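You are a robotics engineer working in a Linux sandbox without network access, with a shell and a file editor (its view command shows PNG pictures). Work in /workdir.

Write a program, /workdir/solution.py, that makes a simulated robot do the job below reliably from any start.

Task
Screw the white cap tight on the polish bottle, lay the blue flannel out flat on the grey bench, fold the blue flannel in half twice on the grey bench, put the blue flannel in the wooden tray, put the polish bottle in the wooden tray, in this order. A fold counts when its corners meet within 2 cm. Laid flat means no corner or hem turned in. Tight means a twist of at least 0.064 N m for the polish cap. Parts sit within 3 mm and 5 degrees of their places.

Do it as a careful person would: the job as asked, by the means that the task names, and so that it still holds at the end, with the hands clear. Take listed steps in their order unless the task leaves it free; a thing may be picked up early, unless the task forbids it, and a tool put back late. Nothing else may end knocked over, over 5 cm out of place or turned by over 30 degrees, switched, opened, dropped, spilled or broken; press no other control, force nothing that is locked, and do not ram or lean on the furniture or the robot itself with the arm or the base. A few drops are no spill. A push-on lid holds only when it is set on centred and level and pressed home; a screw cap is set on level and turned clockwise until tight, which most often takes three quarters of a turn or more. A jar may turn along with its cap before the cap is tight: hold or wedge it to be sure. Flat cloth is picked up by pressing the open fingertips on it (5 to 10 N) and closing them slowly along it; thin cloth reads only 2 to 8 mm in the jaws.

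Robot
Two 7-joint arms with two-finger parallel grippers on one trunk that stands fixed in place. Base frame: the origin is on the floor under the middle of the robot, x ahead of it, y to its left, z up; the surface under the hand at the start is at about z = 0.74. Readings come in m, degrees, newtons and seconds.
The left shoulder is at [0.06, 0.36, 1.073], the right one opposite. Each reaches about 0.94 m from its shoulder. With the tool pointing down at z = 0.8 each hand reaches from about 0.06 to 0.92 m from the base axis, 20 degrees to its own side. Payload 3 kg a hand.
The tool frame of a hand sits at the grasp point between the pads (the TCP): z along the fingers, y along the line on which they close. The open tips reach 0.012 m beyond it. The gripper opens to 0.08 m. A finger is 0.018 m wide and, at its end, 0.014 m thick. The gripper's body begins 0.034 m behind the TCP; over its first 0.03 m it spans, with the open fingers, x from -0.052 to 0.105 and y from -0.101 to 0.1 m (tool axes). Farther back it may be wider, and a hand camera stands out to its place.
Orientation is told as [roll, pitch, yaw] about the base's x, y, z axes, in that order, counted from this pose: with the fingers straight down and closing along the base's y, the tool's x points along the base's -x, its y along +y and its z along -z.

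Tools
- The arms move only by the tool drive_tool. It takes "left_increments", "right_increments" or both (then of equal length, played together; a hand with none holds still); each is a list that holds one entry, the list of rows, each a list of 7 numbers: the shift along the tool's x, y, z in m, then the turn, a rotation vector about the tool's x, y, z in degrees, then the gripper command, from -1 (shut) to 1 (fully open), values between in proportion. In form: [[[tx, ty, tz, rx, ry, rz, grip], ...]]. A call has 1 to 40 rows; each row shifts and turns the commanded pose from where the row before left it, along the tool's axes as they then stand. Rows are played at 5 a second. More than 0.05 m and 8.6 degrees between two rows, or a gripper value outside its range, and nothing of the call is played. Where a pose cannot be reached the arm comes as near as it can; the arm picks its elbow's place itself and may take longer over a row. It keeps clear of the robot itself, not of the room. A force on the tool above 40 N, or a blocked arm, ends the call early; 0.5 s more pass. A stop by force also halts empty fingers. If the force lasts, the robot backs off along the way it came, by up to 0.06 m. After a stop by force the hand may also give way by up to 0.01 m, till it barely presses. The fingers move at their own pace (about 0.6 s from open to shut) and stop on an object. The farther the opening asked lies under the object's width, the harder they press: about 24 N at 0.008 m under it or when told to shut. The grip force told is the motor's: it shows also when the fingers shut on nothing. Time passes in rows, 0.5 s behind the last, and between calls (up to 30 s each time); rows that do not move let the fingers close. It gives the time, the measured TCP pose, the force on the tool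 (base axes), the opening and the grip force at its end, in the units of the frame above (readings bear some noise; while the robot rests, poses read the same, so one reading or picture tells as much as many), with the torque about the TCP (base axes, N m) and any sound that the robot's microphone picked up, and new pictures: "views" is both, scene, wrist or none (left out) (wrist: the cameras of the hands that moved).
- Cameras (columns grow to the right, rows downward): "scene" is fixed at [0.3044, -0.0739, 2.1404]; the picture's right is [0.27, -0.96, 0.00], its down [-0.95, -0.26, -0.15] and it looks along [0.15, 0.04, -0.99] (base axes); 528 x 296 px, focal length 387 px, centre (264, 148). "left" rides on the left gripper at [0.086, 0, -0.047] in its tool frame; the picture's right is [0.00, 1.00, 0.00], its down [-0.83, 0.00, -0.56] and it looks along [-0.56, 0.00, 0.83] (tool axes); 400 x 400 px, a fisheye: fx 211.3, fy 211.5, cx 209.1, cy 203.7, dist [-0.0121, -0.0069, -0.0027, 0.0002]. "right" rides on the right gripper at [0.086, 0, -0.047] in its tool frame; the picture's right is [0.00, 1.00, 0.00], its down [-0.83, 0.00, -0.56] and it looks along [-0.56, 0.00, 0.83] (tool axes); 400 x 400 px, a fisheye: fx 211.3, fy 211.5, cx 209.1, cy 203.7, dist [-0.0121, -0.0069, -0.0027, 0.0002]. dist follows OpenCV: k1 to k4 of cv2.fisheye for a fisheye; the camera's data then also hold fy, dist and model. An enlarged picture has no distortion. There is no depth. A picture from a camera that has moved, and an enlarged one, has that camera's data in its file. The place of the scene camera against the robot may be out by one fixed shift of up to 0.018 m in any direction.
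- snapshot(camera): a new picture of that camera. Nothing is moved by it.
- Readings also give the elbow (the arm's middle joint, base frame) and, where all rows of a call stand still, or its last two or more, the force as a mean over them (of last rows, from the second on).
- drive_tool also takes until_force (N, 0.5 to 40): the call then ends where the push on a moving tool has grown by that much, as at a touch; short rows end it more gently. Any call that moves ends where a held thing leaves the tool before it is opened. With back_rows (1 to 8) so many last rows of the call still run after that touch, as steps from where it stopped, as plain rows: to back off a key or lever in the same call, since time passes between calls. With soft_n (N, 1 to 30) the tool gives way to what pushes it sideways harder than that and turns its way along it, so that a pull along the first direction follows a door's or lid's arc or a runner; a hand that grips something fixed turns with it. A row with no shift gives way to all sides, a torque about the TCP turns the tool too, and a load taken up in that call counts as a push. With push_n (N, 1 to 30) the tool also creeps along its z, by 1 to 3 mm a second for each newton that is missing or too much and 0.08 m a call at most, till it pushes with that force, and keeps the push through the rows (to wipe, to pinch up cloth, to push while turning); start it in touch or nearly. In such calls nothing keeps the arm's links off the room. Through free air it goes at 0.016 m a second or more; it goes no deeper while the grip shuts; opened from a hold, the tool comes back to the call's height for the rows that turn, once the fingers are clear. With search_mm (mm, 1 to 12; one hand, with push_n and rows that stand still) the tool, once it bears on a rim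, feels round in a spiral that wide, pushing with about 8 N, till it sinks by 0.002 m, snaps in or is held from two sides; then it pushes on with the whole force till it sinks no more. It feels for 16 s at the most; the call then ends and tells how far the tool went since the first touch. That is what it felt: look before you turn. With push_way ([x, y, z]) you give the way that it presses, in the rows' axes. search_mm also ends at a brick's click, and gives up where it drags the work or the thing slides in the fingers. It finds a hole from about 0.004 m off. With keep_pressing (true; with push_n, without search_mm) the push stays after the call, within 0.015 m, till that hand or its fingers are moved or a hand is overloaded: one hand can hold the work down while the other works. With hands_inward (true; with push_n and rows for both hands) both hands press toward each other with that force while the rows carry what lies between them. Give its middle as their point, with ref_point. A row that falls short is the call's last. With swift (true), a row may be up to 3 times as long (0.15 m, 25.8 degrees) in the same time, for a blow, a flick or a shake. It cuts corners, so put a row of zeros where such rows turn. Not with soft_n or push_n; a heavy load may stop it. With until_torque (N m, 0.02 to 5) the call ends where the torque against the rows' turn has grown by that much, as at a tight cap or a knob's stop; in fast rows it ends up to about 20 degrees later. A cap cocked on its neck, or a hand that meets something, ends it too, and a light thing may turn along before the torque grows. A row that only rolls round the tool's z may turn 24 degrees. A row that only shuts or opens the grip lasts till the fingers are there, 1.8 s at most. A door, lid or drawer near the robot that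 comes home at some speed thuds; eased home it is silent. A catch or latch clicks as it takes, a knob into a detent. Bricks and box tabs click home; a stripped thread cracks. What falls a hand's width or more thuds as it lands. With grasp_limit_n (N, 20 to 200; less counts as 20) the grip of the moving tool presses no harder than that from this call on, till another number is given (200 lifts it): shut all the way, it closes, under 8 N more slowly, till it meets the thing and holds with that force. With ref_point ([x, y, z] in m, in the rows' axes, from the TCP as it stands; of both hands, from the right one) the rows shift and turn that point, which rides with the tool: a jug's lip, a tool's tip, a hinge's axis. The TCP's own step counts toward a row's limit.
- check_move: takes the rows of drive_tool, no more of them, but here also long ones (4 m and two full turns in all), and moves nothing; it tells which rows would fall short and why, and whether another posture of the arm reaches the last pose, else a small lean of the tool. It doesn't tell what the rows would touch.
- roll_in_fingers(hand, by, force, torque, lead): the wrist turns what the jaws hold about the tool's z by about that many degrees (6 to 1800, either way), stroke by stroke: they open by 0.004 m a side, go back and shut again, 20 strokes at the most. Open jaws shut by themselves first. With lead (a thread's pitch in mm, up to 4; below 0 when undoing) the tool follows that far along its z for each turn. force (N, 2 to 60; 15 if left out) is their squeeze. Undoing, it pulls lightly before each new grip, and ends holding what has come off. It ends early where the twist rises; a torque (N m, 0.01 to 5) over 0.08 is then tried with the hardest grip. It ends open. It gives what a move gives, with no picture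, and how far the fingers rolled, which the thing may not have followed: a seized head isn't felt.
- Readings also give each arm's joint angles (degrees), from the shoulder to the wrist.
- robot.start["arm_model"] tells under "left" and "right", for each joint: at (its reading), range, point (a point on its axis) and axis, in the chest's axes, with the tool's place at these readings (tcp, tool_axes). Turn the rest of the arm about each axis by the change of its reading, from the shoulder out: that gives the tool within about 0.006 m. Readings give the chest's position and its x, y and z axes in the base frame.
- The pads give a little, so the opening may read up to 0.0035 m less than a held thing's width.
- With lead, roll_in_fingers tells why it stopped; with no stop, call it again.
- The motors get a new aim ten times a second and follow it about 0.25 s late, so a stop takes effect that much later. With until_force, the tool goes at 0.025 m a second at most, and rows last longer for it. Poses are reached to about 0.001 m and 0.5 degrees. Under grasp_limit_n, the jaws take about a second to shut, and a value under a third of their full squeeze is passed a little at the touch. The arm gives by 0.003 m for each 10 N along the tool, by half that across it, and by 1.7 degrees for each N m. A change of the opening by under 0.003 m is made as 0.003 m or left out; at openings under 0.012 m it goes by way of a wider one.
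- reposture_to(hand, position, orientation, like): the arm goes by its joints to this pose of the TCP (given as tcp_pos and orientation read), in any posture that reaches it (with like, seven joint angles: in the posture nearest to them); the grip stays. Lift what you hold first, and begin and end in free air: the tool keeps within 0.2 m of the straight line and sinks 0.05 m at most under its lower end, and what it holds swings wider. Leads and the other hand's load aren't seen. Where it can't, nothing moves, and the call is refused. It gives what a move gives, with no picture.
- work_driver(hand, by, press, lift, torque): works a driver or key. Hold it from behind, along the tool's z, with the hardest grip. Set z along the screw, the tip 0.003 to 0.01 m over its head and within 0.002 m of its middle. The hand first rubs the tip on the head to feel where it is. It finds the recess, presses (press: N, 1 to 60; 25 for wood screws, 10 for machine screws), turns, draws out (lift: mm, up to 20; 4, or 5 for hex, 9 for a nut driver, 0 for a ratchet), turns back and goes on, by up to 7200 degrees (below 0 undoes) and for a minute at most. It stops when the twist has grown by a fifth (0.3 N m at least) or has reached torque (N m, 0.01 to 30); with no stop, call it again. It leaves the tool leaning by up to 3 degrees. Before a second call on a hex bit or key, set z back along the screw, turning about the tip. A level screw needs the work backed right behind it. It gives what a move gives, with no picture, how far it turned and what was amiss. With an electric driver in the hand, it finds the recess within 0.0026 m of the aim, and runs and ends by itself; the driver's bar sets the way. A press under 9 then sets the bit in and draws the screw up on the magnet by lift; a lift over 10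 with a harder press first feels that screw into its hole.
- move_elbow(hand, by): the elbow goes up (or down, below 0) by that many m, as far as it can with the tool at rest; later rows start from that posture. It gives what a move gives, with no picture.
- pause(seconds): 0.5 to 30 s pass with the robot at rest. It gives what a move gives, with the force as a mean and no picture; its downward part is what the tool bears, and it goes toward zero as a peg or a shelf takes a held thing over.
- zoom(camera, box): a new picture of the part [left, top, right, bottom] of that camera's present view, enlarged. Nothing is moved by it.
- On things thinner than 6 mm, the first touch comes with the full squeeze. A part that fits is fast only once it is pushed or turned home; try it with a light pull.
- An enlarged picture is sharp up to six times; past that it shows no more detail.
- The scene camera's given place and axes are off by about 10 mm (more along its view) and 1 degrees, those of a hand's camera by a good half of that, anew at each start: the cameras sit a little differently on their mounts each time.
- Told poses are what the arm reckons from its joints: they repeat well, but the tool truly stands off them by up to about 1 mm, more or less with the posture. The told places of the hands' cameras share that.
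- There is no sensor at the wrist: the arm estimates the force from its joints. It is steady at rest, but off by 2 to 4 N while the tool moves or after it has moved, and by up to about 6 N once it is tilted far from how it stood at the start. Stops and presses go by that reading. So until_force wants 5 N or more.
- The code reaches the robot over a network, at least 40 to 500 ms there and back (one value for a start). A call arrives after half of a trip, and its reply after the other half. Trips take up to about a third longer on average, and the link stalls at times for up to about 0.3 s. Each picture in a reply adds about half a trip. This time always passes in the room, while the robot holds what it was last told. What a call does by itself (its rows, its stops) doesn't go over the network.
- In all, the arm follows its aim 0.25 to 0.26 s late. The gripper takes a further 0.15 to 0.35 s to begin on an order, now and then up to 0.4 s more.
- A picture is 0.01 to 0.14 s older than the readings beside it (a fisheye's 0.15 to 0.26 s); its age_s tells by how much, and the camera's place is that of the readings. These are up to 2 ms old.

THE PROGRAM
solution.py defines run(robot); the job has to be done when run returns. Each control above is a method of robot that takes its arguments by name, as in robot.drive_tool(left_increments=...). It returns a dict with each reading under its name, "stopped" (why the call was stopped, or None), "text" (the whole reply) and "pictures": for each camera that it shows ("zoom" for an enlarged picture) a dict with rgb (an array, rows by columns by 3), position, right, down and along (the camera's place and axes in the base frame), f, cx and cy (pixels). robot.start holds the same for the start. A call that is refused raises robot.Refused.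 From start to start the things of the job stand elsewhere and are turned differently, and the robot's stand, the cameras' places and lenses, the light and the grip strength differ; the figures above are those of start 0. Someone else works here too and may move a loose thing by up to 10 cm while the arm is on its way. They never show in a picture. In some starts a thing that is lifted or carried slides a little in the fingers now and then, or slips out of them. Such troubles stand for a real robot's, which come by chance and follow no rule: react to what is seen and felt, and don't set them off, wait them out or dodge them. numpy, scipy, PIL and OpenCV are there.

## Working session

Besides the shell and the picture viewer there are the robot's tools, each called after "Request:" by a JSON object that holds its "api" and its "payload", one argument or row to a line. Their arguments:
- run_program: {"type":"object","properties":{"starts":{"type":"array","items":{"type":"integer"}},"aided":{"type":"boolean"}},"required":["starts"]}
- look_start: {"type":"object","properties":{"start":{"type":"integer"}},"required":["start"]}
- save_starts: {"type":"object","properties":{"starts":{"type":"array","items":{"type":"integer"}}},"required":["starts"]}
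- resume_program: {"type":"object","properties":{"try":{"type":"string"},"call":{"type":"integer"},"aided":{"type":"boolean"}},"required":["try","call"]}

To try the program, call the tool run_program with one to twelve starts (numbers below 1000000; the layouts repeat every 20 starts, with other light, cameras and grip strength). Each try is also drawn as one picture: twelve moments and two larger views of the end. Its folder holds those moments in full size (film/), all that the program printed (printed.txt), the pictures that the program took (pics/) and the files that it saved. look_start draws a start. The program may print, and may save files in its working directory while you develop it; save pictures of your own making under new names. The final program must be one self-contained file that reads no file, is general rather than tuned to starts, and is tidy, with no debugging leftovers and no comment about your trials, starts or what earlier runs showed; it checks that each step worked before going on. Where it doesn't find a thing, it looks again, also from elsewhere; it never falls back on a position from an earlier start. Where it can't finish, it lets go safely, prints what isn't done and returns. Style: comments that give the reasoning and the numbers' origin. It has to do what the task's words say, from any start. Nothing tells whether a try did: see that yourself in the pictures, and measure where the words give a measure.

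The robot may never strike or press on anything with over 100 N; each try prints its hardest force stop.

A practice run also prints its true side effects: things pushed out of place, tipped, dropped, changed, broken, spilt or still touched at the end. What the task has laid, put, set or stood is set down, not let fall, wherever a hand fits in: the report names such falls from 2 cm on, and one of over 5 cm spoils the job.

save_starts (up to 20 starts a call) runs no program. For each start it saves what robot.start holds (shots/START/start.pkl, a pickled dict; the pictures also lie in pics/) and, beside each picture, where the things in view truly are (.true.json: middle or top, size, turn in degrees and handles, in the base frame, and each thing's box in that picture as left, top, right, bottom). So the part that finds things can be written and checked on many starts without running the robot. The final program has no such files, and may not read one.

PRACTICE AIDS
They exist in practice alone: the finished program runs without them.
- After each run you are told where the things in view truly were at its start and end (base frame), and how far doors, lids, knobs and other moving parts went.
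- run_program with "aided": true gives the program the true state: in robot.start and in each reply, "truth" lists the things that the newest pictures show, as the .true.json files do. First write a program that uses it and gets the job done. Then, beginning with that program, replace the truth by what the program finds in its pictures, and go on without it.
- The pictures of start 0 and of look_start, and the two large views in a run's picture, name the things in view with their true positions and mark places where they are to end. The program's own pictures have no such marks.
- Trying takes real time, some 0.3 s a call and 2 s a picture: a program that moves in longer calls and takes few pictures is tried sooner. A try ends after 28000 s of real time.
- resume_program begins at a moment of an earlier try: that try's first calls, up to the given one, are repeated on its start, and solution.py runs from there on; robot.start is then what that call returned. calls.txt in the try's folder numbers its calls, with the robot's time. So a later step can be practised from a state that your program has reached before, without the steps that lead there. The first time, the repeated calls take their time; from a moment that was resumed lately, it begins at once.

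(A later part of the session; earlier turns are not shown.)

```bash
cd /workdir; cat src/c_cloth.py
```

```text
# ---------------------------------------------------------------- looking

PARK = {LEFT: (0.38, 0.33), RIGHT: (0.40, -0.55)}
SURVEY = 1.115          # TCP height from which a hand's camera takes in the whole flannel
HOVER = 0.86            # TCP height for a last look at a corner; the heap is up to 0.08 high


class Eyes:
    def __init__(self, arms):
        self.arms = arms
        self.error = {h: np.zeros(6) for h in HANDS}
        self.pads, self.white = dict.fromkeys(HANDS), {}

    def corrected(self, hand, picture):
        return remounted(dict(picture, tool=tool_axes(self.arms.pose[hand])), self.error[hand])

    def picture(self, hand):
        """The picture that came with the last move, or a new one."""
        reply = self.arms.reply
        if hand not in reply.get("pictures", {}):
            reply = self.arms.robot.snapshot(camera=hand)
        return self.corrected(hand, reply["pictures"][hand])

    def enlarged(self, hand, picture, middle, radius, z=BENCH):
        ring = [[*(np.asarray(middle)[:2] + radius * heading(a)), z] for a in range(0, 360, 30)]
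        pixels = project(picture, ring)
        size = int(np.clip(np.ptp(pixels, axis=0).max(), 66, 300))
        left, top = np.clip((pixels.min(0) + pixels.max(0) - size) / 2, 0, 400 - size).astype(int).tolist()
        reply = self.arms.robot.zoom(camera=hand, box=[left, top, left + size, top + size])
        return self.corrected(hand, reply["pictures"]["zoom"])

    def calibrate(self):
        """Finds each camera's true place and the bench's colour in it. Returns the last pictures."""
        taken = {h: [] for h in HANDS}
        # low enough for the pads to stand against the bench, and turned so that the background changes
        for x, y, z, yaw in [(0.44, 0.27, 0.97, 0), (0.40, 0.20, 0.95, -10), (0.42, 0.22, 0.95, 25),
                             (0.60, 0.30, 0.96, 35), (0.56, 0.20, 0.97, 5), (0.44, 0.20, 1.10, 0),
                             (0.62, 0.22, 0.95, 20), (0.38, 0.30, 0.95, 45), (0.44, 0.20, 1.10, 0)]:
            self.arms.must({h: [(pose((x, SIDE[h] * y - 0.05), z, -SIDE[h] * yaw), 0.08)] for h in HANDS},
                           look=True)
            for hand in HANDS:
                taken[hand].append(self.picture(hand))
                pads = z > 1 and not self.pads[hand] and find_pads(taken[hand], self.arms.pose[hand][:3])
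                if pads:
                    error, _, misfit = fit_mount(pads)
                    if misfit < 11:
                        self.pads[hand], self.error[hand] = pads, error
            if all(self.pads.values()):
                break
        pictures = {h: self.picture(h) for h in HANDS}
        for hand in HANDS:
            plan = Plan([pictures[hand]], (0.65, -0.15), (0.2, 0.35), grain=0.003)
            tint = plan.tint(0)[plan.seen]
            white = np.median(tint, 0)
            for width in (0.25, 0.15, 0.08):
                white = np.median(tint[np.abs(tint - white).max(1) < width], 0)
            self.white[hand] = white
        return pictures

    def survey(self, hand, middle, radius, yaw=None, aside=0.0):
        """Takes the hand's camera over a place. Returns its picture."""
        arms = self.arms
        yaw = arms.pose[hand][3] if yaw is None else yaw
        while not yaw_fits(hand, middle, yaw, 30):
            yaw -= np.sign(yaw - bearing(outward(hand, middle))) * 10
        # the camera sees 20 degrees behind itself, 0.14 m from this height, and rides 0.086 m behind the TCP
        goal = pose(middle + heading(yaw) * (0.086 - max(0.06, radius - 0.13)) + heading(yaw + 90) * aside, SURVEY, yaw)
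        while not in_reach(hand, goal):
            goal = moved(goal, 0.01 * outward(hand, goal) * (-1 if stretch(hand, goal) > 0.4 else 1))
        arms.must({hand: [moved(arms.pose[hand], z=max(CLEAR, arms.pose[hand][2])), goal]}, turn=8.4, look=True)
        return self.picture(hand)


# ---------------------------------------------------------------- the flannel

SHORT, LONG = 0.314, 0.392      # the flannel's sides
INSET = 0.029                   # from a corner's tip to the middle of a pinch: both fingertips lie on the cloth
SPAN = 0.034                    # opening for that pinch
HELD = 0.0015                   # two plies read 0.002 or more, empty jaws 0.001 or less


class Hold:
    """A pinched corner: `twist` is the hand's yaw less the bearing of the corner's bisector."""

    def __init__(self, twist, span):
        self.twist, self.span = twist, span


class Flannel:
    def __init__(self, arms, eyes, site):
        self.arms, self.eyes, self.site = arms, eyes, site
        self.middle, self.radius = site.flannel, 0.2

    def park(self, hand):
        here = self.arms.pose[hand]
        yaw = here[3] if yaw_fits(hand, PARK[hand], here[3], 25) else 0
        if np.linalg.norm(here[:2] - PARK[hand]) > 0.02:
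            self.arms.must({hand: [moved(here, z=max(here[2], CLEAR + 0.05)), pose(PARK[hand], 1.0, yaw)]})

    def look(self, yaw=None, aside=0.0):
        """The flannel's outline, seen by the right hand from above."""
        self.park(LEFT)
        for _ in range(4):
            self.picture = picture = self.eyes.survey(RIGHT, self.middle, self.radius, yaw, aside)
            white = self.eyes.white[RIGHT]
            rough = flannel_outline(Plan([picture], self.middle, 0.4, grain=0.002), white)
            if rough is None:
                raise Failed("the flannel is not to be seen")
            middle, radius = cv2.minEnclosingCircle(rough.astype("f4"))
            whole = open_view(picture, on_bench(middle + (rough - middle) * 1.06)).all()
            self.middle, self.radius = np.array(middle), radius + 0.02
            if whole:
                break
        sharp = self.eyes.enlarged(RIGHT, picture, self.middle, self.radius)
        self.plan = Plan([picture, sharp], self.middle, self.radius + 0.02)
        outline = flannel_outline(self.plan, white)
        keep('look', self.plan.rgb.astype('u1'), self.plan.origin, outline)  # DEV
        return outline

    def close_look(self, hand, xy, z=BENCH + 0.002):
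        """The outline round a place in the hand's present picture."""
        plan = Plan([self.eyes.picture(hand)], xy, 0.1, z)
        outline = flannel_outline(plan, self.eyes.white[hand])
        keep('near', plan.rgb.astype('u1'), plan.origin, outline)  # DEV
        if outline is None:
            raise Failed("the flannel is not where it was")
        return outline

    def corner_near(self, hand, tip, within=0.06):
        near = [c for c in holds_on(self.close_look(hand, tip), tip) if np.linalg.norm(c.tip - tip) < within]
        return min(near, key=lambda c: c.flaw + np.linalg.norm(c.tip - tip) / 0.015, default=None)

    def press(self, hand, q, lowest=BENCH + TIPS - 0.004):
        """Sets the fingertips down on what lies under pose q."""
        arms = self.arms
        start = max(q[2], lowest + 0.014)
        arms.must({hand: [moved(q, z=start + 0.02), moved(q, z=start)]})
        arms.go({hand: [moved(q, z=lowest)]}, step=0.002, until_force=5)

    def stroke(self, hand, by, opening, push):
        """Opens or shuts the jaws slowly while the tips press on the cloth and the hand moves `by`."""
        here, before = self.arms.pose[hand], self.arms.opening[hand]
        count = max(4, int(abs(opening - before) / 0.004))
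        path = [(moved(here, by * k / count), before + (opening - before) * k / count) for k in range(count + 1)]
        return self.arms.go({hand: [None] + path}, push_n=push)

    def pinch(self, hand, tip, way, twist, inset=INSET, span=SPAN):
        """Pinches up the cloth at a corner. The hand moves inward by half the opening as it
        shuts, so that the rest of the cloth stays where it is. True if the jaws hold it."""
        arms = self.arms
        q = pose(tip + inset * way, 0.76, twist + bearing(way))
        q[3] = arms.pose[hand][3] + wrap(q[3] - arms.pose[hand][3])
        arms.must({hand: [(moved(q, z=0.82), span)]})
        self.press(hand, q)
        self.stroke(hand, way * span / 2, 0.0, 7)
        return arms.go({hand: [moved(arms.pose[hand], up=0.025)]}) and arms.width[hand] > HELD

    def way_over(self, hand, corner, twist):
        yaw = min((bearing(corner.way) + twist + k for k in (-360, 0, 360)),
                  key=lambda y: abs(SIDE[hand] * (y - bearing(outward(hand, corner.tip))) + 45))
        above = pose(corner.tip + INSET * corner.way, HOVER, yaw)
        here = self.arms.pose[hand]
        return [(moved(here, z=max(here[2], HOVER)), SPAN), moved(above, z=max(HOVER, min(here[2], 0.95))), above]

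    def take(self, hand, corner, twists):
        """Tries to pinch a corner with each hand yaw in turn, looking closely before each try."""
        for twist in twists:
            path = self.way_over(hand, corner, twist)
            if not self.arms.can({hand: path}):
                continue
            self.arms.must({hand: path}, look=True)
            corner = self.corner_near(hand, corner.tip)
            if corner is None:
                return None
            print('take', hand, twist, _r(corner.tip), _r(corner.way), corner.flaw); cloth()  # DEV
            if self.pinch(hand, corner.tip, corner.way, twist):
                return Hold(twist, SPAN)
        return None

    def unpinch(self, hand, way, span):
        """Sets a pinch down and undoes it: the opening fingertips spread the cloth out again."""
        arms = self.arms
        # coming down inward turns the dangling tip outward, so that it isn't tucked under
        here = moved(arms.pose[hand], way * 0.02, z=BENCH + TIPS + 0.004)
        arms.must({hand: [here]}, step=0.005)
        arms.go({hand: [moved(here, z=BENCH + TIPS - 0.004)]}, step=0.002, until_force=5)
        self.stroke(hand, -way * (span / 2 + 0.026), span, 5)
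        arms.must({hand: [moved(arms.pose[hand], up=0.04)]})

    def check_held(self):
        if min(self.arms.width.values()) < HELD:
            raise Failed("the flannel is not in both hands")

    def let_go(self):
        """Lowers whatever part of the flannel is still held onto the middle of its place, and opens."""
        arms, site = self.arms, self.site
        holding = [h for h in HANDS if arms.opening[h] < 0.002 and arms.width[h] > HELD]
        for hand in HANDS:
            if hand not in holding:
                arms.go({hand: [(moved(arms.pose[hand], up=0.02), 0.04)]})
                self.park(hand)
        if any(arms.pose[h][2] > 0.8 for h in holding):
            middle = np.mean([arms.pose[h][:2] for h in holding], 0)
            by = np.array([site.front + 0.2, site.left - 0.15]) - middle
            by *= next((k for k in (1, 0.75, 0.5, 0.25) if all(
                reaching(h, moved(arms.pose[h], k * by, z=0.79, lean=(0, 0)), 25) is not None for h in holding)), 0)
            arms.go({h: [moved(arms.pose[h], 0.6 * by), moved(arms.pose[h], by, z=0.79)] for h in holding}, step=0.03)
            self.middle, self.radius = middle + by, 0.3
        if holding:
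            arms.go({h: [(None, 0.04)] * 3 + [moved(arms.pose[h], z=CLEAR)] for h in holding})

    def choose_pair(self, outline, tried):
        """Two places with a short hem between them, for the left and the right hand."""
        holds = holds_on(outline, SHOULDER[LEFT][:2])
        if area(outline) > 0.7 * SHORT * LONG:
            sheet = Sheet(outline)
            return [min(holds, key=lambda c: np.linalg.norm(c.tip - sheet.corners[k])) for k in (0, 3)]

        def cost(pair):
            a, b = pair
            chord, askew = np.linalg.norm(a.tip - b.tip), abs(wrap(bearing(b.tip - a.tip) + 90))
            between = (a.index - b.index) % len(outline) * 0.001
            # one free hem runs straight and is about as long as the short side
            hem = min(behind + 8 * (1 - chord / length) + max(0, 0.26 - length, length - 0.33) / 0.05
                      for length, behind in ((between, 0), (len(outline) * 0.001 - between, 2)))
            failed = sum(np.linalg.norm(c.tip - tip) < 0.02 for c in pair for tip in tried)
            return (a.flaw + b.flaw + askew / 90 + hem + np.linalg.norm(a.tip - SHOULDER[LEFT][:2]) / 0.05
                    + 2 * failed + 100 * (askew > 115) + 1000 * max(0, 0.15 - chord))

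        return min(((a, b) for a in holds for b in holds if a.index != b.index), key=cost)

    def bring_near(self, corner):
        """The right hand drags a corner to where the left one reaches it."""
        site = self.site
        hold = self.take(RIGHT, corner, (90, 0))
        if hold:
            here = self.arms.pose[RIGHT]
            goal = np.array([site.front + 0.09, site.left - 0.04])
            goal = here[:2] + unit(goal - here[:2]) * min(np.linalg.norm(goal - here[:2]),
                                                          np.linalg.norm(here[:2] - SHOULDER[LEFT][:2]) - 0.72)
            self.arms.must({RIGHT: [moved(here, z=0.79), pose(goal, 0.79, here[3])]}, step=0.03)
            self.unpinch(RIGHT, heading(here[3] - hold.twist), hold.span)

    def hang_and_lay(self, a, b):
        arms, site = self.arms, self.site
        holds = {RIGHT: self.take(RIGHT, b, (0, -90))}
        if not holds[RIGHT]:
            return
        here = arms.pose[RIGHT]
        twists = (-90, 0) if holds[RIGHT].twist == 0 else (0, -90)
        aside = unit(unit(b.tip - a.tip) + [0, -1.5])
        for shift in (0, 0.04, 0.04, 0.04):
            here = moved(here, shift * aside)
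            arms.must({RIGHT: [moved(here, z=0.80, lean=-30 * aside)]}, step=0.025)
            path = self.way_over(LEFT, a, twists[0])
            if arms.can({LEFT: path + [moved(path[-1], 0.03 * a.way, z=0.76)]}):
                break
        holds[LEFT] = self.take(LEFT, a, twists)
        if not holds[LEFT]:
            self.park(LEFT)
            arms.must({RIGHT: [moved(here, z=0.78)]})
            self.unpinch(RIGHT, heading(here[3] - holds[RIGHT].twist), SPAN)
            return
        # Up and round until the hands stand side by side, leaning apart so that the arms keep clear.
        start = {h: arms.pose[h] for h in HANDS}
        middle, gap = (start[LEFT] + start[RIGHT])[:2] / 2, (start[LEFT] - start[RIGHT])[:2]
        yaw = {h: -135 * SIDE[h] + holds[h].twist for h in HANDS}
        hang = np.array([max(site.front - 0.02, 0.25), site.left - SHORT / 2])
        paths = {h: [] for h in HANDS}
        for share, z, lean in [(0, 0.82, 15), (0.15, 0.95, 22), (0.55, 1.08, 22), (1, 1.13, 10)]:
            across = heading(bearing(gap) + min(1, 1.6 * share) * wrap(90 - bearing(gap)))
            apart = np.linalg.norm(gap) + share * max(0, 0.23 - np.linalg.norm(gap))
            for h in HANDS:
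                paths[h].append(pose(middle + share * (hang - middle) + SIDE[h] * across * apart / 2, z,
                                     start[h][3] + share * (yaw[h] - start[h][3]),
                                     -SIDE[h] * unit(across + [0, 1.5]) * (lean if share or h == LEFT else 28)))
< truncated lines 278-308 >
...("a corner of the flannel is out of reach")
        q = pose(start, 0.768, yaw, max((r[4:] for r in leans), key=np.linalg.norm))
        arms.must({hand: [(moved(arms.pose[hand], z=max(arms.pose[hand][2], CLEAR)), 0.0), moved(q, z=CLEAR)]})
        self.press(hand, q)
        arms.go({hand: [None, moved(arms.pose[hand], end - start)]}, step=0.005, push_n=5)
        arms.must({hand: [moved(arms.pose[hand], z=HOVER)]}, look=True)

    def draw_out(self, sheet):
        """Pulls out a wrinkle by the corner whose two sides fall shortest."""
        sides = np.roll(sheet.corners, -1, 0) - sheet.corners
        missing = np.maximum([SHORT, LONG, SHORT, LONG] - np.linalg.norm(sides, axis=1), 0)
        stretched = sides * (missing / np.linalg.norm(sides, axis=1))[:, None]
        pulls = np.roll(stretched, 1, 0) - stretched
        k = 2 + np.linalg.norm(pulls[2:], axis=1).argmax()
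        start = sheet.corners[k] + (0.016 + sheet.gaps[k]) * unit(sheet.middle - sheet.corners[k])
        self.rub(RIGHT, start, start + 1.2 * pulls[k])

    def draw_on(self, sheet, by):
        """Slides the flannel farther onto the bench under the open fingertips, at its far hem."""
        arms = self.arms
        start = sheet.corners[2:].mean(0) - 0.022 * sheet.ahead
        q = pose(start, 0.768, 0)
        lean = reaching(RIGHT, moved(q, (by, 0), z=BENCH + TIPS), way=np.array([1.0, 0]))[4:]
        arms.must({RIGHT: [(moved(q, z=CLEAR, lean=lean), 0.08)]}, turn=8.4)
        self.press(RIGHT, moved(q, lean=lean))
        arms.go({RIGHT: [None, moved(arms.pose[RIGHT], (by, 0))]}, step=0.008, push_n=7)
        arms.must({RIGHT: [moved(arms.pose[RIGHT], z=HOVER)]})

    def spread(self, tries=8):
        """Lays the flannel flat with its long sides pointing away. Returns it as a Sheet."""
        mended, tried, laid = 0, [], False
        for _ in range(tries):
            outline = self.look()
            cloth('look')  # DEV
            sheet = Sheet(outline)
            print('# sheet', _r([sheet.length, sheet.width, sheet.dent]), _r(sheet.gaps), _r(sheet.points, 0), _r(sheet.corners))  # DEV
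            # a corner that has only slid inward keeps its point; one that is turned in is cut off straight
            tucked = np.any((sheet.gaps > 0.011) & (sheet.points > 148)) or sheet.gaps.max() > 0.03
            slack = np.array([LONG - sheet.length, SHORT - sheet.width])
            whole = not tucked and -0.012 < slack.min() and slack.max() < 0.035 and sheet.dent < 0.015
            short_of = self.site.front + 0.015 + LONG - sheet.corners[2:, 0].min()
            try:
                if laid and short_of > 0.008 and abs(slack[1]) < 0.02 and sheet.length > 0.17:
                    laid = False
                    self.draw_on(sheet, short_of + 0.005)
                elif whole and slack.max() < 0.01 and sheet.dent < 0.01:
                    return sheet
                elif whole and mended < 2:
                    mended += 1
                    self.draw_out(sheet)
                else:
                    a, b = self.choose_pair(outline, tried)
                    mended, laid = 0, in_reach(LEFT, pose(a.tip + (INSET + SPAN / 2) * a.way, 0.752, 0))
                    if laid:
                        tried += [a.tip, b.tip]
                        self.hang_and_lay(a, b)
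                    else:
                        self.bring_near(a)
            except Failed as trouble:
                print('# trouble', trouble)  # DEV
                self.let_go()
        raise Failed("the flannel is not laid flat")

    # ------------------------------------------------------------ folding

    def measure(self, sheet):
        """Two more looks, one from beside the last and one turned round, tell how the camera
        is tilted and turned on its mount, and so the corners' places to about a millimetre."""
        yaw = self.arms.pose[RIGHT][3]
        views = [(self.picture, sheet.corners)]
        to_body = np.sign(heading(yaw + 90) @ (SHOULDER[RIGHT][:2] + [0.45, 0] - sheet.middle))
        turned = yaw + 180 * np.sign(bearing(outward(RIGHT, sheet.middle)) + 45 - yaw)
        for yaw, aside in ((yaw, 0.17 * to_body), (turned, 0)):
            corners = Sheet(self.look(yaw, aside)).corners
            views.append((self.picture, corners))
        error, corners, misfit = fit_mount(self.eyes.pads[RIGHT], views)
        C = cloth('flat')[:, :2]; C = C[np.argsort([(bearing(p - C.mean(0)) - 90) % 360 for p in C])]  # DEV
        keep('views', self.eyes.pads[RIGHT], views)  # DEV
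        print('# mount', _r(1000 * error, 1), round(misfit, 1), _r(1000 * (corners - C), 0))  # DEV
        self.eyes.error[RIGHT] = error
        sheet.place(corners)

    def abreast(self, start, xy, z, turn, leans, back=0):
        """Poses for both hands that keep the line they hold as taut as at `start`: with its middle
        at xy, turned by `turn`, and with the hands leaning apart so that the arms keep clear."""
        gap = (start[LEFT] - start[RIGHT])[:2]
        half = heading(bearing(gap) + turn) * np.linalg.norm(gap) / 2
        return {h: pose(xy + SIDE[h] * half, z, start[h][3] + turn, (-back, -SIDE[h] * lean))
                for h, lean in zip(HANDS, leans)}

    def carry(self, stages, step, over=RIM):
        """Takes both hands through the stages, and checks that they still hold the flannel."""
        paths = {h: [reaching(h, stage[h]) for stage in stages] for h in HANDS}
        if any(q is None for path in paths.values() for q in path):
            raise Failed("the fold is out of reach")
        self.arms.must({h: [kept_over(q, 0.004 + (over if h == LEFT else BENCH)) for q in path]
                        for h, path in paths.items()}, step=step, turn=6, look=True)
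        cloth('carry')  # DEV
        self.check_held()

    def fold_once(self, sheet):
        """Pinches up the middle line at both hems, lifts it till the halves hang together, turns
        it, and lays them down with the fold beside the tray."""
        arms, site = self.arms, self.site
        self.measure(sheet)
        near_left, near_right, far_right, far_left = sheet.corners
        ends = {LEFT: near_left + unit(far_left - near_left) * (LONG / 2 - V['lback']),
                RIGHT: near_right + unit(far_right - near_right) * (LONG / 2 - V['rback'])}
        across = unit(ends[LEFT] - ends[RIGHT])
        spans = {LEFT: V['lspan'], RIGHT: V['rspan']}
        grasp = {h: pose(ends[h] - SIDE[h] * across * 0.016, BENCH + TIPS, bearing(across) - 180 * (h == LEFT))
                 for h in HANDS}
        grasp[LEFT] = reaching(LEFT, grasp[LEFT], 21, -across)
        if grasp[LEFT] is None:
            raise Failed("the flannel lies out of the left hand's reach")
        arms.must({h: [(moved(grasp[h], z=0.95), spans[h]), moved(grasp[h], z=0.80), moved(grasp[h], z=0.763)]
                   for h in HANDS}, turn=8.4)
        for hand in HANDS:
            arms.go({hand: [moved(grasp[hand], z=0.748)]}, step=0.002, until_force=5)
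        for hand in (RIGHT, LEFT):
            self.stroke(hand, np.zeros(2), 0.0, 7)
        arms.must({h: [moved(arms.pose[h], up=0.012)] for h in HANDS})
        self.check_held()
        # The left hand ends in front of the right one.
        start, drop, drag = dict(arms.pose), LONG / 2, 0.1
        middle, turn = (start[LEFT] + start[RIGHT])[:2] / 2, wrap(176 - bearing(across))
        end, way = np.array([site.fold_from + SHORT / 2, site.left - 0.03]), heading(176 - 90)
        top, up, down = BENCH + drop, np.array([45, 15]), np.array([11, 9])
        while drag > 0.03 and any(reaching(h, q, 12) is None for h, q in
                                  self.abreast(start, end - way * (drop + drag), top, turn, up).items()):
            drag -= 0.005
        begin = end - way * (drop + drag)
        self.carry([self.abreast(start, middle + (begin - middle) * k, top + 0.025, turn * k, (15 + 30 * k, 15))
                    for k in (0, 0.25, 0.5, 0.75, 1)], 0.025)
        # A shallow start sweeps the hems back; the last stretch draws out whatever has turned under.
        self.carry([self.abreast(start, begin + way * gone, z, turn, up + (down - up) * k) for gone, z, k in [
            (0, top, 0), (0.15 * drop + 0.65 * drag, top - 0.28 * drop, 0.2),
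            (0.7 * drop + 0.65 * drag, top - 0.7 * drop, 0.7), (drop + 0.7 * drag, 0.78, 1),
            (drop + drag, 0.765, 1)]], 0.018)
        arms.must({h: [(None, 0.03)] * 3 + [moved(arms.pose[h], z=CLEAR)] for h in HANDS})
        self.middle, self.radius = end - way * drop / 2, 0.21

    def fold_again(self, sheet):
        """Pinches up the middle line of both plies, and draws the hanging halves onto the bench
        over its front edge, which combs all four plies taut."""
        arms, site, left = self.arms, self.site, sheet.left
        edge = edge_along(sheet.outline, sheet.corners[1:3].mean(0) + 0.03 * left + V['off'] * sheet.ahead, -left)
        fold = edge_along(sheet.outline, sheet.corners[[0, 3]].mean(0) - 0.03 * left, left)
        grasp = {RIGHT: pose(edge + 0.02 * left, BENCH + TIPS, bearing(left) - 180),
                 LEFT: reaching(LEFT, pose(fold - 0.022 * left, BENCH + TIPS, bearing(left) - 180, -10 * left), 15, -left)}
        if grasp[LEFT] is None:
            raise Failed("the flannel lies out of the left hand's reach")
        for hand, lean in ((RIGHT, 25 * left), (LEFT, None)):
            # only the jaws' full width raises a ridge high enough to take in the lower ply
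            arms.must({hand: [(moved(grasp[hand], SIDE[hand] * 0.06 * left, z=CLEAR), 0.08),
                              moved(grasp[hand], z=0.80)]}, turn=8.4)
            self.press(hand, moved(grasp[hand], z=0.77))
            self.stroke(hand, np.zeros(2), 0.0, 7)
            arms.must({hand: [moved(arms.pose[hand], up=0.015, lean=lean)]}, look=True)
            cloth('pinch')  # DEV
        self.check_held()
        start, leans = dict(arms.pose), (13, 25)
        middle, gap = (start[LEFT] + start[RIGHT])[:2] / 2, (start[LEFT] - start[RIGHT])[:2]
        turn, x = wrap(90 - bearing(gap)), max(site.front - 0.025, 0.235)
        y = site.left - 0.13
        self.carry([self.abreast(start, middle, 0.91, 0, leans), self.abreast(start, (x, y), 0.91, turn, leans)], 0.025)
        end = site.front + SHORT / 2 + 0.015
        self.carry([self.abreast(start, (x, y), z, turn, leans, V['blean']) for x, z in [
            (x, V['zhang']), (site.front + 0.01, V['zedge']), (site.front + 0.06, V['zdrag']), (end, V['zdrag'])]], 0.015, BENCH)
        # The rear finger stays put as the jaws open, and then tips the fold forward.
        here = dict(arms.pose)
        arms.must({h: [(moved(here[h], (0.005 * k, 0)), 0.01 * k) for k in (1, 2, 3)] + [None] * 2
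                   + [moved(here[h], (0.06, 0), up=0.004), moved(here[h], (0.07, 0), z=CLEAR)] for h in HANDS}, step=0.012)
        self.middle, self.radius = np.array([end - 0.04, y]), 0.15

    def slide(self, sheet, middle, turn):
        """Slides and turns the folded flannel under the open fingertips: the plies grip each
        other better than the bench, so they move as one."""
        arms = self.arms
        yaw = fitting_yaw(RIGHT, sheet.middle, bearing(sheet.ahead) - 90, -90)
        yaw = yaw + 180 if yaw is None else yaw
        q = pose(sheet.middle, 0.775, yaw)
        arms.must({RIGHT: [(moved(arms.pose[RIGHT], z=max(arms.pose[RIGHT][2], CLEAR)), 0.08), moved(q, z=CLEAR)]}, turn=8.4)
        self.press(RIGHT, q)
        here = arms.pose[RIGHT]
        # it turns where its corners, 0.126 from its middle, stay clear of the tray and on the bench
        free = np.array([max(here[0], self.site.front + 0.13), min(here[1], self.site.left - 0.13)])
        arms.go({RIGHT: [None, pose(free, here[2], yaw), pose(free, here[2], yaw + turn), pose(middle, here[2], yaw + turn)]},
                step=0.01, turn=5, push_n=4)
        arms.must({RIGHT: [moved(arms.pose[RIGHT], z=CLEAR)]})
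        self.middle = middle

    def scoop(self, hand, edge, inward, yaw, span, tilt):
        """Grasps all plies at an edge. One fingertip stands on the cloth; the other, tilted down
        onto the bench 0.005 m outside, sweeps the edge up against it. Returns the edge's place."""
        arms = self.arms
        sine = np.sin(np.radians(tilt))
        z = BENCH + TIPS + (span / 2 + 0.014) * sine
        offset = inward * (span / 2 - 0.005 - TIPS * sine)
        above = pose(edge + offset, 0.83, yaw, inward * tilt)
        here = arms.pose[hand]
        arms.must({hand: [(moved(here, z=max(here[2], CLEAR)), span), moved(above, z=max(CLEAR, min(here[2], 0.93))),
                          above]}, turn=8.4, look=True)
        outline = self.close_look(hand, edge, BENCH + 0.004)
        edge = edge_along(outline, edge + 0.03 * inward, -inward)
        q = pose(edge + offset, z, yaw, inward * tilt)
        arms.must({hand: [moved(q, up=0.04), moved(q, up=0.018)]})
        arms.go({hand: [moved(q, up=-0.008)]}, step=0.002, until_force=5)
        here, count = arms.pose[hand], int(span / 0.004)
        sweep = [(moved(here, inward * span / 2 * k / count, up=-span / 2 * sine * k / count), span * (1 - k / count))
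                 for k in range(count + 1)]
        arms.go({hand: [None] * 2 + sweep + [None] * 2}, push_n=7)
        arms.must({hand: [moved(arms.pose[hand], up=0.02, lean=(0, 0))]}, look=True)
        cloth('scoop')  # DEV
        return edge

    def into_tray(self, sheet):
        """Draws the folded flannel over the tray's rim by its fold, into the tray's near end."""
        arms, tray = self.arms, self.site.tray
        room = TRAY / 2 - 0.005
        along = -(room[0] - sheet.width / 2 - 0.018)
        self.slide(sheet, tray.at(along, -TRAY[1] / 2 - 0.04 - sheet.length / 2), wrap(bearing(tray.across) - bearing(sheet.ahead)))
        sheet = Sheet(self.look())
        cloth('slid')  # DEV
        edge = edge_along(sheet.outline, sheet.middle, sheet.left)
        end = tray.at(along, room[1] - 0.025)
        hand = min(HANDS, key=lambda h: max(stretch(h, pose(xy, BENCH + TIPS, 0)) for xy in (edge, end)))
        self.park(OTHER[hand])
        edge = self.scoop(hand, edge, -sheet.left, bearing(sheet.ahead), 0.055, 6.5)
        here = arms.pose[hand]
        held = (edge - here[:2]) @ sheet.left
        print('# transfer', hand, held, _r(end))  # DEV
        end = pose(end - held * tray.across, 0.77, bearing(tray.along))
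        way = (end - here)[:2]
        arms.must({hand: [moved(here, 0.08 * way, z=V['zt']), moved(end, -0.55 * way, z=V['zt'])]}, step=0.012, look=True)
        cloth('half')  # DEV
        arms.must({hand: [moved(end, -0.3 * way, z=0.785), end]}, step=0.012, look=True)
        cloth('down')  # DEV
        arms.must({hand: [(moved(end, tray.across * 0.02 * k / 4), 0.036 * k / 4) for k in range(1, 5)] + [None] * 2
                   + [moved(end, tray.across * 0.02, z=CLEAR)]}, step=0.02)
        self.middle, self.radius = tray.at(along, 0), 0.15
```

```bash
cd /workdir; for f in dev/hook.py dev/site0.py dev/box.py dev/end.py dev/exp.py dev/exp040.py dev/mk.sh dev/st.py dev/pm.py dev/lay.py dev/exp030.py; do echo "### $f"; cat $f; done; python3 dev/lay.py
```

```text
### dev/hook.py

import time as _time, pickle as _pickle, os as _os, sys as _sys
_L=[]; _D=[]; TRUTH={}
def print(*a):
    _L.append(" ".join(str(x) for x in a)); open("log.txt","w").write("\n".join(_L)+"\n")
def _r(v,n=3): return np.round(np.asarray(v,float),n).tolist()
def _see(r):
    for t in r.get('truth') or []: TRUTH[t['name']]=t
def cloth(tag=''):
    f=TRUTH.get('blue flannel')
    if not f: return None
    C=np.array(f['own_corners'])
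    print('S',tag,C.tolist(),f['lies_open'],f['top_z'],'sides',[round(float(np.linalg.norm(C[i]-C[(i+1)%4])),3) for i in range(4)]); return C
def keep(tag,*things):
    _D.append((tag,things,dict(TRUTH))); _pickle.dump(_D,open('keep.pkl','wb'))
class Spy:
    def __init__(s,robot): s.r=robot; s.start=robot.start; s.Refused=robot.Refused; s.n=0; s.t=robot.start.get('time_s',0); _see(robot.start)
    def __getattr__(s,name):
        def call(**kw):
            t0=_time.time(); r=getattr(s.r,name)(**kw); s.n+=1; _see(r)
            for k,p in (r.get('pictures') or {}).items(): cv2.imwrite('c%03d_%s.jpg'%(s.n,k),p['rgb'][:,:,::-1],[1,92])
            f=_sys._getframe(1)
            while f.f_code.co_name in('go','must','can'): f=f.f_back
            tag='%d %s:%s'%(s.n,f.f_code.co_name,f.f_lineno)
            ex=' | '.join(l for l in r['text'].split('\n') if not l.startswith(('left_','right_','chest','time_s','left joints','right joints','stopped','stops so far')))
            if name=='check_move': print(tag,'check',ex[:200])
            elif 'time_s' in r and 'left_tcp_pos' in r:
                hs=[h for h in HANDS if h+'_increments' in kw or kw.get('hand')==h] or HANDS
                print(tag,'t%.0f+%.1f(%.0f)'%(r['time_s'],r['time_s']-s.t,_time.time()-t0),*['%s%s%s w%.1f F%s'%(h[0],_r(r[h+'_tcp_pos']),np.round(r[h+'_orientation']).astype(int).tolist(),1000*r[h+'_width'],np.round(r[h+'_contact_force']).astype(int).tolist()) for h in hs],(r['stopped'] or '')[:110],ex[:220]); s.t=r['time_s']
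            return r
        return call
### dev/site0.py
class Site0:
    def __init__(s):
        b=TRUTH['grey bench']['top']; t=TRUTH['care tray']; s.front=b[0]-.435; s.right=b[1]-.71
        s.tray=Tray(t['top'][:2],t['yaw']+90); s.left=s.tray.right-0.02
        s.flannel=np.array(TRUTH['blue flannel']['centre'][:2])
        x=s.tray.middle[0]-0.16-0.14
        while x>0.3 and reaching(LEFT,pose((x+SHORT,s.left-0.06),0.77,0),22) is None: x-=0.005
        s.fold_from=max(s.front+0.02,0.36,x)
def begin(robot):
    robot=Spy(robot); arms=Arms(robot); eyes=Eyes(arms); eyes.calibrate(); print('cal',{h:_r(1000*e,1) for h,e in eyes.error.items()},eyes.white)
    site=Site0(); return arms,eyes,site,Flannel(arms,eyes,site)
import re as _re
START=int((_re.findall(r"start(\d+)",_os.getcwd()) or [0])[-1])
V={}
### dev/box.py
def sandbox(robot):
    robot=Spy(robot); arms=Arms(robot); eyes=Eyes(arms)
    eyes.error={LEFT:np.array([-1.0,2.9,-3.3,3.3,-1.0,-3.9])*1e-3,RIGHT:np.array([-9.3,-3.0,4.7,2.4,-3.3,0.5])*1e-3}
    eyes.white={LEFT:np.array([0.0132,-0.0419]),RIGHT:np.array([-0.0011,-0.0221])}
    class S: pass
    s=S(); s.front=0.26; s.right=-0.642; s.tray=Tray((0.544,-0.04),-3); s.left=s.tray.right-0.02; s.flannel=np.array([0.51,-0.30]); s.fold_from=0.36
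    return arms,eyes,s,Flannel(arms,eyes,s)
def inspect(F,tag,points,yaw):
    for p in points:
        F.arms.must({RIGHT:[(moved(F.arms.pose[RIGHT],z=max(F.arms.pose[RIGHT][2],0.9)),0.08),pose(p+0.02*heading(yaw),0.88,yaw)]},turn=8.4,look=True)
        pic=F.eyes.picture(RIGHT); keep(tag,p,pic,F.eyes.enlarged(RIGHT,pic,p,0.045),F.eyes.white[RIGHT])
def report(F,tag):
    sheet=Sheet(F.look()); cloth(tag); print('# sheet', _r([sheet.length, sheet.width, sheet.dent]), _r(sheet.gaps), _r(sheet.corners)); return sheet
def jog(F,tip,way,depth,span,hand=RIGHT):
    arms=F.arms
    yaw=fitting_yaw(hand,tip,bearing(way)+180,arms.pose[hand][3])
    if yaw is None: yaw=fitting_yaw(hand,tip,bearing(way),arms.pose[hand][3])
    q=pose(tip+way*(span/2-0.009-0.012),0.765,yaw)
    arms.must({hand:[(moved(arms.pose[hand],z=max(CLEAR,arms.pose[hand][2])),span),moved(q,z=CLEAR)]},turn=8.4)
    F.press(hand,q)
    here=arms.pose[hand]
    arms.go({hand:[None,moved(here,way*(0.012+depth))]},step=0.004,push_n=3,look=True); cloth('jogged')
    arms.go({hand:[moved(arms.pose[hand],-way*0.012,up=0.003),moved(here,z=0.84)]},step=0.02,look=True); cloth('jog')
### dev/end.py
def square_corner(outline, guess, a, b):
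    near = outline[np.linalg.norm(outline - guess, axis=1) < 0.09]
    inside = near[(near @ (a + b)).argmin()] + 0.03 * (a + b)
    return edge_along(outline, inside, -a) + edge_along(outline, inside, -b) - inside
def fold_end(self, corners, targets, length, lean, span, over, tilt=0, follow=0, lag=2):
    """corners, targets: dicts by hand"""
    arms = self.arms
    left = unit(corners[LEFT] - corners[RIGHT]); way = leftward(left) * np.sign(leftward(left) @ (targets[LEFT] - corners[LEFT]))
    turn = np.sign(leftward(left) @ way)
    def at(h, z):
        across = -SIDE[h] * left
        return pose(corners[h] + way * (over + span / 2) + V['aside'] * across, z,
                    fitting_yaw(h, corners[h], bearing(across), -90 * SIDE[h]), across * lean + way * tilt)
    for h in HANDS:
        here = arms.pose[h]
        arms.must({h: [(moved(here, z=max(here[2], CLEAR)), span), moved(at(h, 0.9), 0.05 * SIDE[h] * left), moved(at(h, 0.84), -0.02 * way)]}, turn=8.4, look=True)
        corners[h] = square_corner(self.close_look(h, corners[h], BENCH + 0.003), corners[h], way, -SIDE[h] * left)
    arms.must({h: [at(h, 0.79), at(h, 0.765)] for h in HANDS})
    for h in HANDS:
        arms.go({h: [at(h, 0.748)]}, step=0.002, until_force=5)
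    count = int(span / 0.005)
    arms.go({h: [None] * 2 + [(moved(arms.pose[h], follow * way * span / 2 * max(0, k - lag) / count), span * max(0, 1 - k / count))
                              for k in range(count + lag + 1)] + [None] * 2 for h in HANDS}, push_n=7, look=True)
    print('# swept', _r(corners[RIGHT]), _r(corners[LEFT]), arms.width); cloth('swept')
    apart = (arms.pose[LEFT] - arms.pose[RIGHT])[:2] @ left
    yaws = {h: arms.pose[h][3] - bearing(left) for h in HANDS}
    held = over + span; r = length / 2 - held; z0 = BENCH + TIPS
    def stage(corner, left, along, z, pitch=0):
        way = turn * leftward(left)
        return {h: pose(corner + along * way + (V['aside'] + apart * (h == LEFT)) * left, z, yaws[h] + bearing(left), -SIDE[h] * lean * left - pitch * way) for h in HANDS}
    self.carry([stage(corners[RIGHT], left, over + span / 2 * (1 + follow) + r * (1 - np.cos(a)), z0 + max(0.02, 0.9 * r * np.sin(a))) for a in np.radians([0, 30, 60, 90])], 0.02)
    targets = {h: targets[h] - way * span / 2 * (1 - follow) for h in HANDS}
    for angles in ([70, 45], [25, 0]):
        targets = {h: square_corner(self.close_look(h, targets[h], BENCH + 0.003), targets[h], -way, -SIDE[h] * left) for h in HANDS}
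        left = unit(targets[LEFT] - targets[RIGHT])
        print('# target', _r(targets[RIGHT]), _r(targets[LEFT]))
        zs = [max(V['zrel'], z0 + 0.9 * r * np.sin(a)) for a in np.radians(angles)]
        self.carry([stage(targets[RIGHT], left, -(held + r * (1 - np.cos(a)) + V['short']), z, V['pitch'] * np.cos(a)) for a, z in zip(np.radians(angles), zs)], 0.015, BENCH)
    here = dict(arms.pose)
    arms.must({h: [(None, 0.08)] * 4 for h in HANDS}, look=True); cloth('opened')
    arms.must({h: [moved(arms.pose[h], z=0.84)] for h in HANDS}, look=True); cloth('lifted')
    self.middle, self.radius = targets[RIGHT] - length / 4 * way + 0.1 * left, 0.15
    return targets, way, left
def wipe(self, corner, way, across, z):
    arms = self.arms
    q = pose(corner - 0.075 * way + across, z, arms.pose[RIGHT][3])
    arms.must({RIGHT: [(moved(q, z=0.84), 0.0), q]})
    arms.must({RIGHT: [moved(q, 0.09 * way)]}, step=0.008, look=True); cloth('wiped')
    arms.must({RIGHT: [moved(arms.pose[RIGHT], z=CLEAR)]})
### dev/exp.py
def run(robot):
    arms,eyes,site,F=sandbox(robot); n=int(_re.findall(r"(\d+)_start",_os.getcwd())[-1]) if '_start' in _os.getcwd() else int(_os.environ.get('N',48))
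    V.update(aside=0.024,short=0.0,zrel=0.775,pitch=0); v=[(0.046,-0.005,3,1),(0.05,-0.005,1.5,0),(0.06,0.012,0,0)][n%3]
    print('# variant',V,v)
    try:
        c=np.array([[0.361, -0.19], [0.348, -0.391], [0.67, -0.4], [0.674, -0.206]])
        t,way,left=fold_end(F,{LEFT:c[0],RIGHT:c[1]},{LEFT:c[3],RIGHT:c[2]},SHORT,0,*v)
        F.park(LEFT); wipe(F,t[RIGHT],way,0.014*left,0.761); wipe(F,t[LEFT],way,-0.02*left,0.761); sheet=report(F,'fold2')
    except Failed as e: print('FAILED',e)
### dev/exp040.py
def run(robot):
    arms,eyes,site,F=begin(robot); v=(START//20)%12
    V.update(off=0,zhang=0.80,zedge=0.772,zdrag=0.764,zt=0.812,lback=0,rback=0.009,lspan=0.052,rspan=[0.036,0.046,0.07][v%3],blean=[0,20][v//3%2])
    print('# variant',V['rspan'],V['blean'])
    try:
        F.fold_once(F.spread(6))
        sheet=report(F,'fold1'); inspect(F,'one',sheet.corners[1:3],-90); F.fold_again(sheet); sheet=report(F,'fold2')
        inspect(F,'two',sheet.corners[1:2],-100+bearing(outward(RIGHT,sheet.corners[1])))
        F.into_tray(sheet); report(F,'tray')
    except Failed as e: print('FAILED',e)
### dev/mk.sh
cd /workdir; cat src/a_motion.py src/b_vision.py src/c_cloth.py dev/hook.py dev/site0.py dev/box.py dev/end.py dev/exp.py > solution.py; python3 -c "import ast;ast.parse(open('solution.py').read())"
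python3 dev/names.py solution.py
### dev/st.py
# compact summary: corner offsets (mm) from their mean, and the largest distance
import sys,glob,re,numpy as np,ast
for f in sorted(glob.glob('/workdir/runs/'+sys.argv[1]+'/log.txt'),key=lambda f:int(f.split('start')[-1].split('/')[0])):
    print('==',f.split('/')[-2]); L=open(f).read().split('\n')
    for i,l in enumerate(L):
        m=re.match(r'S (\w+) (\[\[.*\]\]) (\S+) (\S+)',l)
        if m and re.match(sys.argv[2],m[1]):
            C=np.array(ast.literal_eval(m[2]))*1000; D=np.linalg.norm(C[:,None]-C[None],axis=-1); v=lambda d:'(%d,%d)'%tuple(np.round(d[:2]))
            if float(m[3])>0.7: s='sides %d %d %d %d'%(D[0,1],D[1,2],D[2,3],D[3,0])
            elif D.max()>250: s='0-3 %s 1-2 %s'%(v(C[0]-C[3]),v(C[1]-C[2]))
            else: s=' '.join(v(c-C[3]) for c in C[:3])+' at %s MAX %d'%(v(C[3]),D.max())
            print(' %-7s %s top%d z%s %s'%(m[1],m[3],1000*float(m[4])-740,','.join('%d'%z for z in C[:,2]-739.5),s),*re.findall(r' (w\d+\.\d)',L[i-1]))
        elif l.startswith(('FAILED',)) or (l.startswith('#') and len(sys.argv)>3 and re.search(sys.argv[3],l)): print(' ',l[:160])
        elif 'out of reach,' in l or 'above 40' in l: print(' ',l[:70], l[l.find('(row'):][:90])
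### dev/pm.py
# montage of wrist pictures taken by calls whose log line matches a pattern
import sys; sys.path.insert(0,'/workdir/dev')
import glob,re,cv2,os,numpy as np; from mont import mont
cols=int(sys.argv[1]); sc=float(sys.argv[2]); pat=sys.argv[3]; crop=eval('np.s_['+sys.argv[4]+']'); ims=[];L=[]
for g in sys.argv[5:]:
  sl=slice(None)
  if '@' in g: g,s=g.split('@'); sl=eval('np.s_['+s+']')
  for f in sorted(glob.glob('/workdir/runs/'+g+'/log.txt')):
    d=os.path.dirname(f); got=[]
    for l in open(f):
        m=re.match(r'(\d+) (\S+)',l)
        if m and re.search(pat,l):
            for p in sorted(glob.glob(d+'/c%03d_*.jpg'%int(m[1]))): got.append((p,m[1]))
    for p,n in got[sl]:
        ims.append(cv2.resize(cv2.imread(p)[crop],None,fx=sc,fy=sc,interpolation=cv2.INTER_CUBIC)); L.append(d.split('start')[-1]+' '+os.path.basename(p)[1:6])
mont(ims,'/workdir/dev/m.png',cols,1,L)
### dev/lay.py
import json,glob,numpy as np
def truth(s):
    T={}
    for f in sorted(glob.glob(f'/workdir/shots/{s}/pics/*.true.json')):
        t=json.load(open(f)); t=t if isinstance(t,list) else t['things']
        for x in t: T.setdefault(x['name'],x)
    return T
if __name__=='__main__':
  for s in range(20):
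    T=truth(s); b=T['grey bench']['top']; t=T['care tray']; a=np.radians(t['yaw']+90); u=np.array([np.cos(a),np.sin(a)]); w=np.array([-u[1],u[0]]); c=np.array(t['top'][:2])
    nr=c-.16*u-.1175*w; fr=c+.16*u-.1175*w
    g=lambda n:np.round(T[n]['centre'][:2],2).tolist() if n in T else None
    print('%2d front %.2f right %.2f | tray c %s yaw %+3.0f nr %s fr %s | room %.2f | cloth %s bottle %s cap %s'%(s,b[0]-.435,b[1]-.71,np.round(c,2).tolist(),t['yaw']+90,np.round(nr,2).tolist(),np.round(fr,2).tolist(),min(nr[1],fr[1])-(b[1]-.71),g('blue flannel'),g('polish bottle'),g('polish cap')))
### dev/exp030.py
def rel():
    c=TRUTH['polish cap']; b=TRUTH['polish bottle']
    print('S cap',c['centre'],c['foot_top_z'],'bot',b['centre'],b['yaw'],b['tilt'],'rel',(c['yaw']-b['yaw'])%360)
def run(robot):
    robot=Spy(robot); arms=Arms(robot); eyes=Eyes(arms); pics=eyes.calibrate(); keep('over',pics,eyes.white)
    t=np.array(TRUTH['care tray']['top'][:2]); b=np.array(TRUTH['polish bottle']['centre'][:2])
    robot.snapshot(camera='scene')
    try:
        H=RIGHT if t[1]<-0.05 else LEFT; O=LEFT if H==RIGHT else RIGHT
        arms.must({O:[pose(PARK[O],1.0,0)]}); keep('tray',eyes.survey(H,t,0.2),eyes.white[H])
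        c=np.array(TRUTH['polish cap']['centre'][:2]) if 'polish cap' in TRUTH else None
        if c is None: return
        H=max(HANDS,key=lambda h:min(min(d-0.30,0.78-d) for d in (np.linalg.norm(p-SHOULDER[h][:2]) for p in (b,c)))); O=LEFT if H==RIGHT else RIGHT
        arms.must({O:[pose(PARK[O],1.0,0)]})
        yaw=fitting_yaw(H,c,bearing(b-c),0); yaw=yaw if yaw is not None else bearing(b-c)+25*np.sign(-bearing(b-c))
        print('# hand',H,'dist',np.linalg.norm(b-c),yaw)
        arms.must({H:[(pose(c,0.95,yaw),0.06),pose(c,0.84,yaw)]},look=True); keep('cap',eyes.picture(H),eyes.white[H],arms.pose[H])
        if not arms.go({H:[pose(c,0.80,yaw)]},until_force=5,look=True): return
        keep('cap',eyes.picture(H),eyes.white[H],arms.pose[H])
        arms.must({H:[(None,0.046)]})
        if not arms.go({H:[pose(c,0.755,yaw)]},step=0.005,until_force=6): return
        arms.must({H:[(None,0.0)]}); arms.must({H:[moved(arms.pose[H],z=0.89)]},step=0.03)
        az=bearing(outward(H,b)); y0=az+(105 if H==LEFT else 195)
        arms.must({H:[moved(arms.pose[H],yaw=y0)]},turn=20)
        arms.must({H:[pose(b,0.89,y0)]},look=True); keep('neck',eyes.picture(H),eyes.white[H],arms.pose[H])
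        b=np.array(TRUTH['polish bottle']['centre'][:2])
        arms.must({H:[pose(b,0.875,y0),pose(b,0.862,y0)]},step=0.01)
        arms.go({H:[None]*3},push_n=10,search_mm=3); robot.snapshot(camera='scene'); rel()
        for k,(push,by) in enumerate([(12,290),(12,290),(12,290),(30,60),(30,60)]):
            if k:
                arms.must({H:[(None,0.04)]}); arms.must({H:[moved(arms.pose[H],up=0.003)]}); p=arms.pose[H]
                arms.must({H:[moved(p,yaw=y0)]},turn=20); arms.must({H:[pose(p[:2],0.8475,y0)]}); arms.must({H:[(None,0.0)]})
            p=arms.pose[H]
            arms.go({H:[None]*(2 if push<20 else 5)+[moved(p,yaw=y0-by)]},turn=20 if push<20 else 10,push_n=push,look=True); rel()
            print('# torque',arms.reply[H+'_ft_torque'])
        arms.must({H:[(None,0.04)]}); p=arms.pose[H]; arms.must({H:[pose(p[:2],0.875,p[3]),(None,0.0)]}); arms.go({H:[moved(arms.pose[H],z=0.85)]},step=0.002,until_force=5)
        arms.must({H:[(moved(arms.pose[H],z=0.89),0.07)]},look=True); keep('capped',eyes.picture(H),eyes.white[H],arms.pose[H]); rel()
        arms.must({H:[pose((0.44,SIDE[H]*0.2-0.05),1.10,0)],O:[pose((0.44,SIDE[O]*0.2-0.05),1.10,0)]},look=True); keep('over2',{h:eyes.picture(h) for h in HANDS},eyes.white)
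    except Failed as e: print('FAILED',e)
 0 front 0.31 right -0.59 | tray c [0.64, -0.01] yaw -12 nr [0.46, -0.1] fr [0.77, -0.16] | room 0.43 | cloth [0.52, -0.34] bottle [0.39, -0.17] cap [0.39, -0.02]
 1 front 0.31 right -0.59 | tray c [0.62, 0.02] yaw  +2 nr [0.46, -0.1] fr [0.78, -0.09] | room 0.49 | cloth [0.58, -0.37] bottle [0.41, 0.14] cap [0.32, -0.17]
 2 front 0.36 right -0.54 | tray c [0.75, 0.08] yaw  -1 nr [0.59, -0.03] fr [0.91, -0.04] | room 0.50 | cloth [0.63, -0.33] bottle [0.52, -0.02] cap [0.5, 0.06]
 3 front 0.41 right -0.49 | tray c [0.71, 0.1] yaw  +3 nr [0.56, -0.02] fr [0.88, -0.0] | room 0.47 | cloth [0.63, -0.26] bottle [0.44, 0.3] cap [0.46, -0.03]
 4 front 0.31 right -0.59 | tray c [0.62, -0.02] yaw  +3 nr [0.46, -0.14] fr [0.78, -0.13] | room 0.45 | cloth [0.53, -0.34] bottle [0.37, -0.09] cap [0.37, -0.02]
 5 front 0.26 right -0.44 | tray c [0.63, 0.15] yaw  +0 nr [0.47, 0.04] fr [0.79, 0.04] | room 0.48 | cloth [0.51, -0.22] bottle [0.4, 0.24] cap [0.41, 0.01]
 6 front 0.26 right -0.64 | tray c [0.51, -0.06] yaw  +6 nr [0.36, -0.2] fr [0.68, -0.16] | room 0.45 | cloth [0.45, -0.41] bottle [0.39, -0.25] cap [0.3, 0.14]
 7 front 0.31 right -0.59 | tray c [0.72, 0.01] yaw +11 nr [0.58, -0.13] fr [0.9, -0.07] | room 0.46 | cloth [0.6, -0.4] bottle [0.48, -0.01] cap [0.36, 0.11]
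 8 front 0.26 right -0.34 | tray c [0.62, 0.26] yaw  +2 nr [0.46, 0.14] fr [0.78, 0.15] | room 0.48 | cloth [0.47, -0.08] bottle [0.4, 0.23] cap [0.44, 0.05]
 9 front 0.36 right -0.54 | tray c [0.72, 0.03] yaw  -2 nr [0.56, -0.08] fr [0.88, -0.09] | room 0.45 | cloth [0.57, -0.32] bottle [0.49, 0.13] cap [0.48, 0.04]
10 front 0.26 right -0.64 | tray c [0.54, -0.04] yaw  -3 nr [0.38, -0.15] fr [0.7, -0.17] | room 0.48 | cloth [0.53, -0.47] bottle [0.32, 0.03] cap [0.32, -0.07]
11 front 0.41 right -0.49 | tray c [0.77, 0.11] yaw +11 nr [0.63, -0.04] fr [0.95, 0.02] | room 0.45 | cloth [0.63, -0.28] bottle [0.55, -0.06] cap [0.5, 0.18]
12 front 0.41 right -0.59 | tray c [0.75, 0.01] yaw  +5 nr [0.6, -0.12] fr [0.92, -0.09] | room 0.47 | cloth [0.68, -0.38] bottle [0.5, 0.05] cap [0.53, -0.1]
13 front 0.41 right -0.49 | tray c [0.72, 0.08] yaw  +5 nr [0.57, -0.05] fr [0.89, -0.02] | room 0.44 | cloth [0.61, -0.26] bottle [0.46, 0.25] cap [0.44, -0.03]
14 front 0.26 right -0.54 | tray c [0.56, 0.05] yaw  +8 nr [0.42, -0.09] fr [0.73, -0.04] | room 0.45 | cloth [0.54, -0.29] bottle [0.34, -0.01] cap [0.35, 0.17]
15 front 0.26 right -0.44 | tray c [0.61, 0.14] yaw  -7 nr [0.44, 0.04] fr [0.75, -0.0] | room 0.44 | cloth [0.48, -0.21] bottle [0.3, -0.01] cap [0.37, 0.25]
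16 front 0.41 right -0.69 | tray c [0.7, -0.09] yaw  -2 nr [0.54, -0.2] fr [0.86, -0.22] | room 0.48 | cloth [0.71, -0.46] bottle [0.49, 0.03] cap [0.46, -0.16]
17 front 0.26 right -0.64 | tray c [0.63, -0.03] yaw  -1 nr [0.47, -0.14] fr [0.79, -0.15] | room 0.50 | cloth [0.5, -0.39] bottle [0.34, 0.04] cap [0.37, -0.28]
18 front 0.36 right -0.54 | tray c [0.73, 0.03] yaw  -1 nr [0.57, -0.08] fr [0.89, -0.09] | room 0.46 | cloth [0.66, -0.28] bottle [0.49, 0.03] cap [0.47, 0.16]
19 front 0.36 right -0.59 | tray c [0.62, -0.02] yaw  -1 nr [0.46, -0.13] fr [0.78, -0.14] | room 0.45 | cloth [0.68, -0.34] bottle [0.44, -0.21] cap [0.43, 0.15]
```

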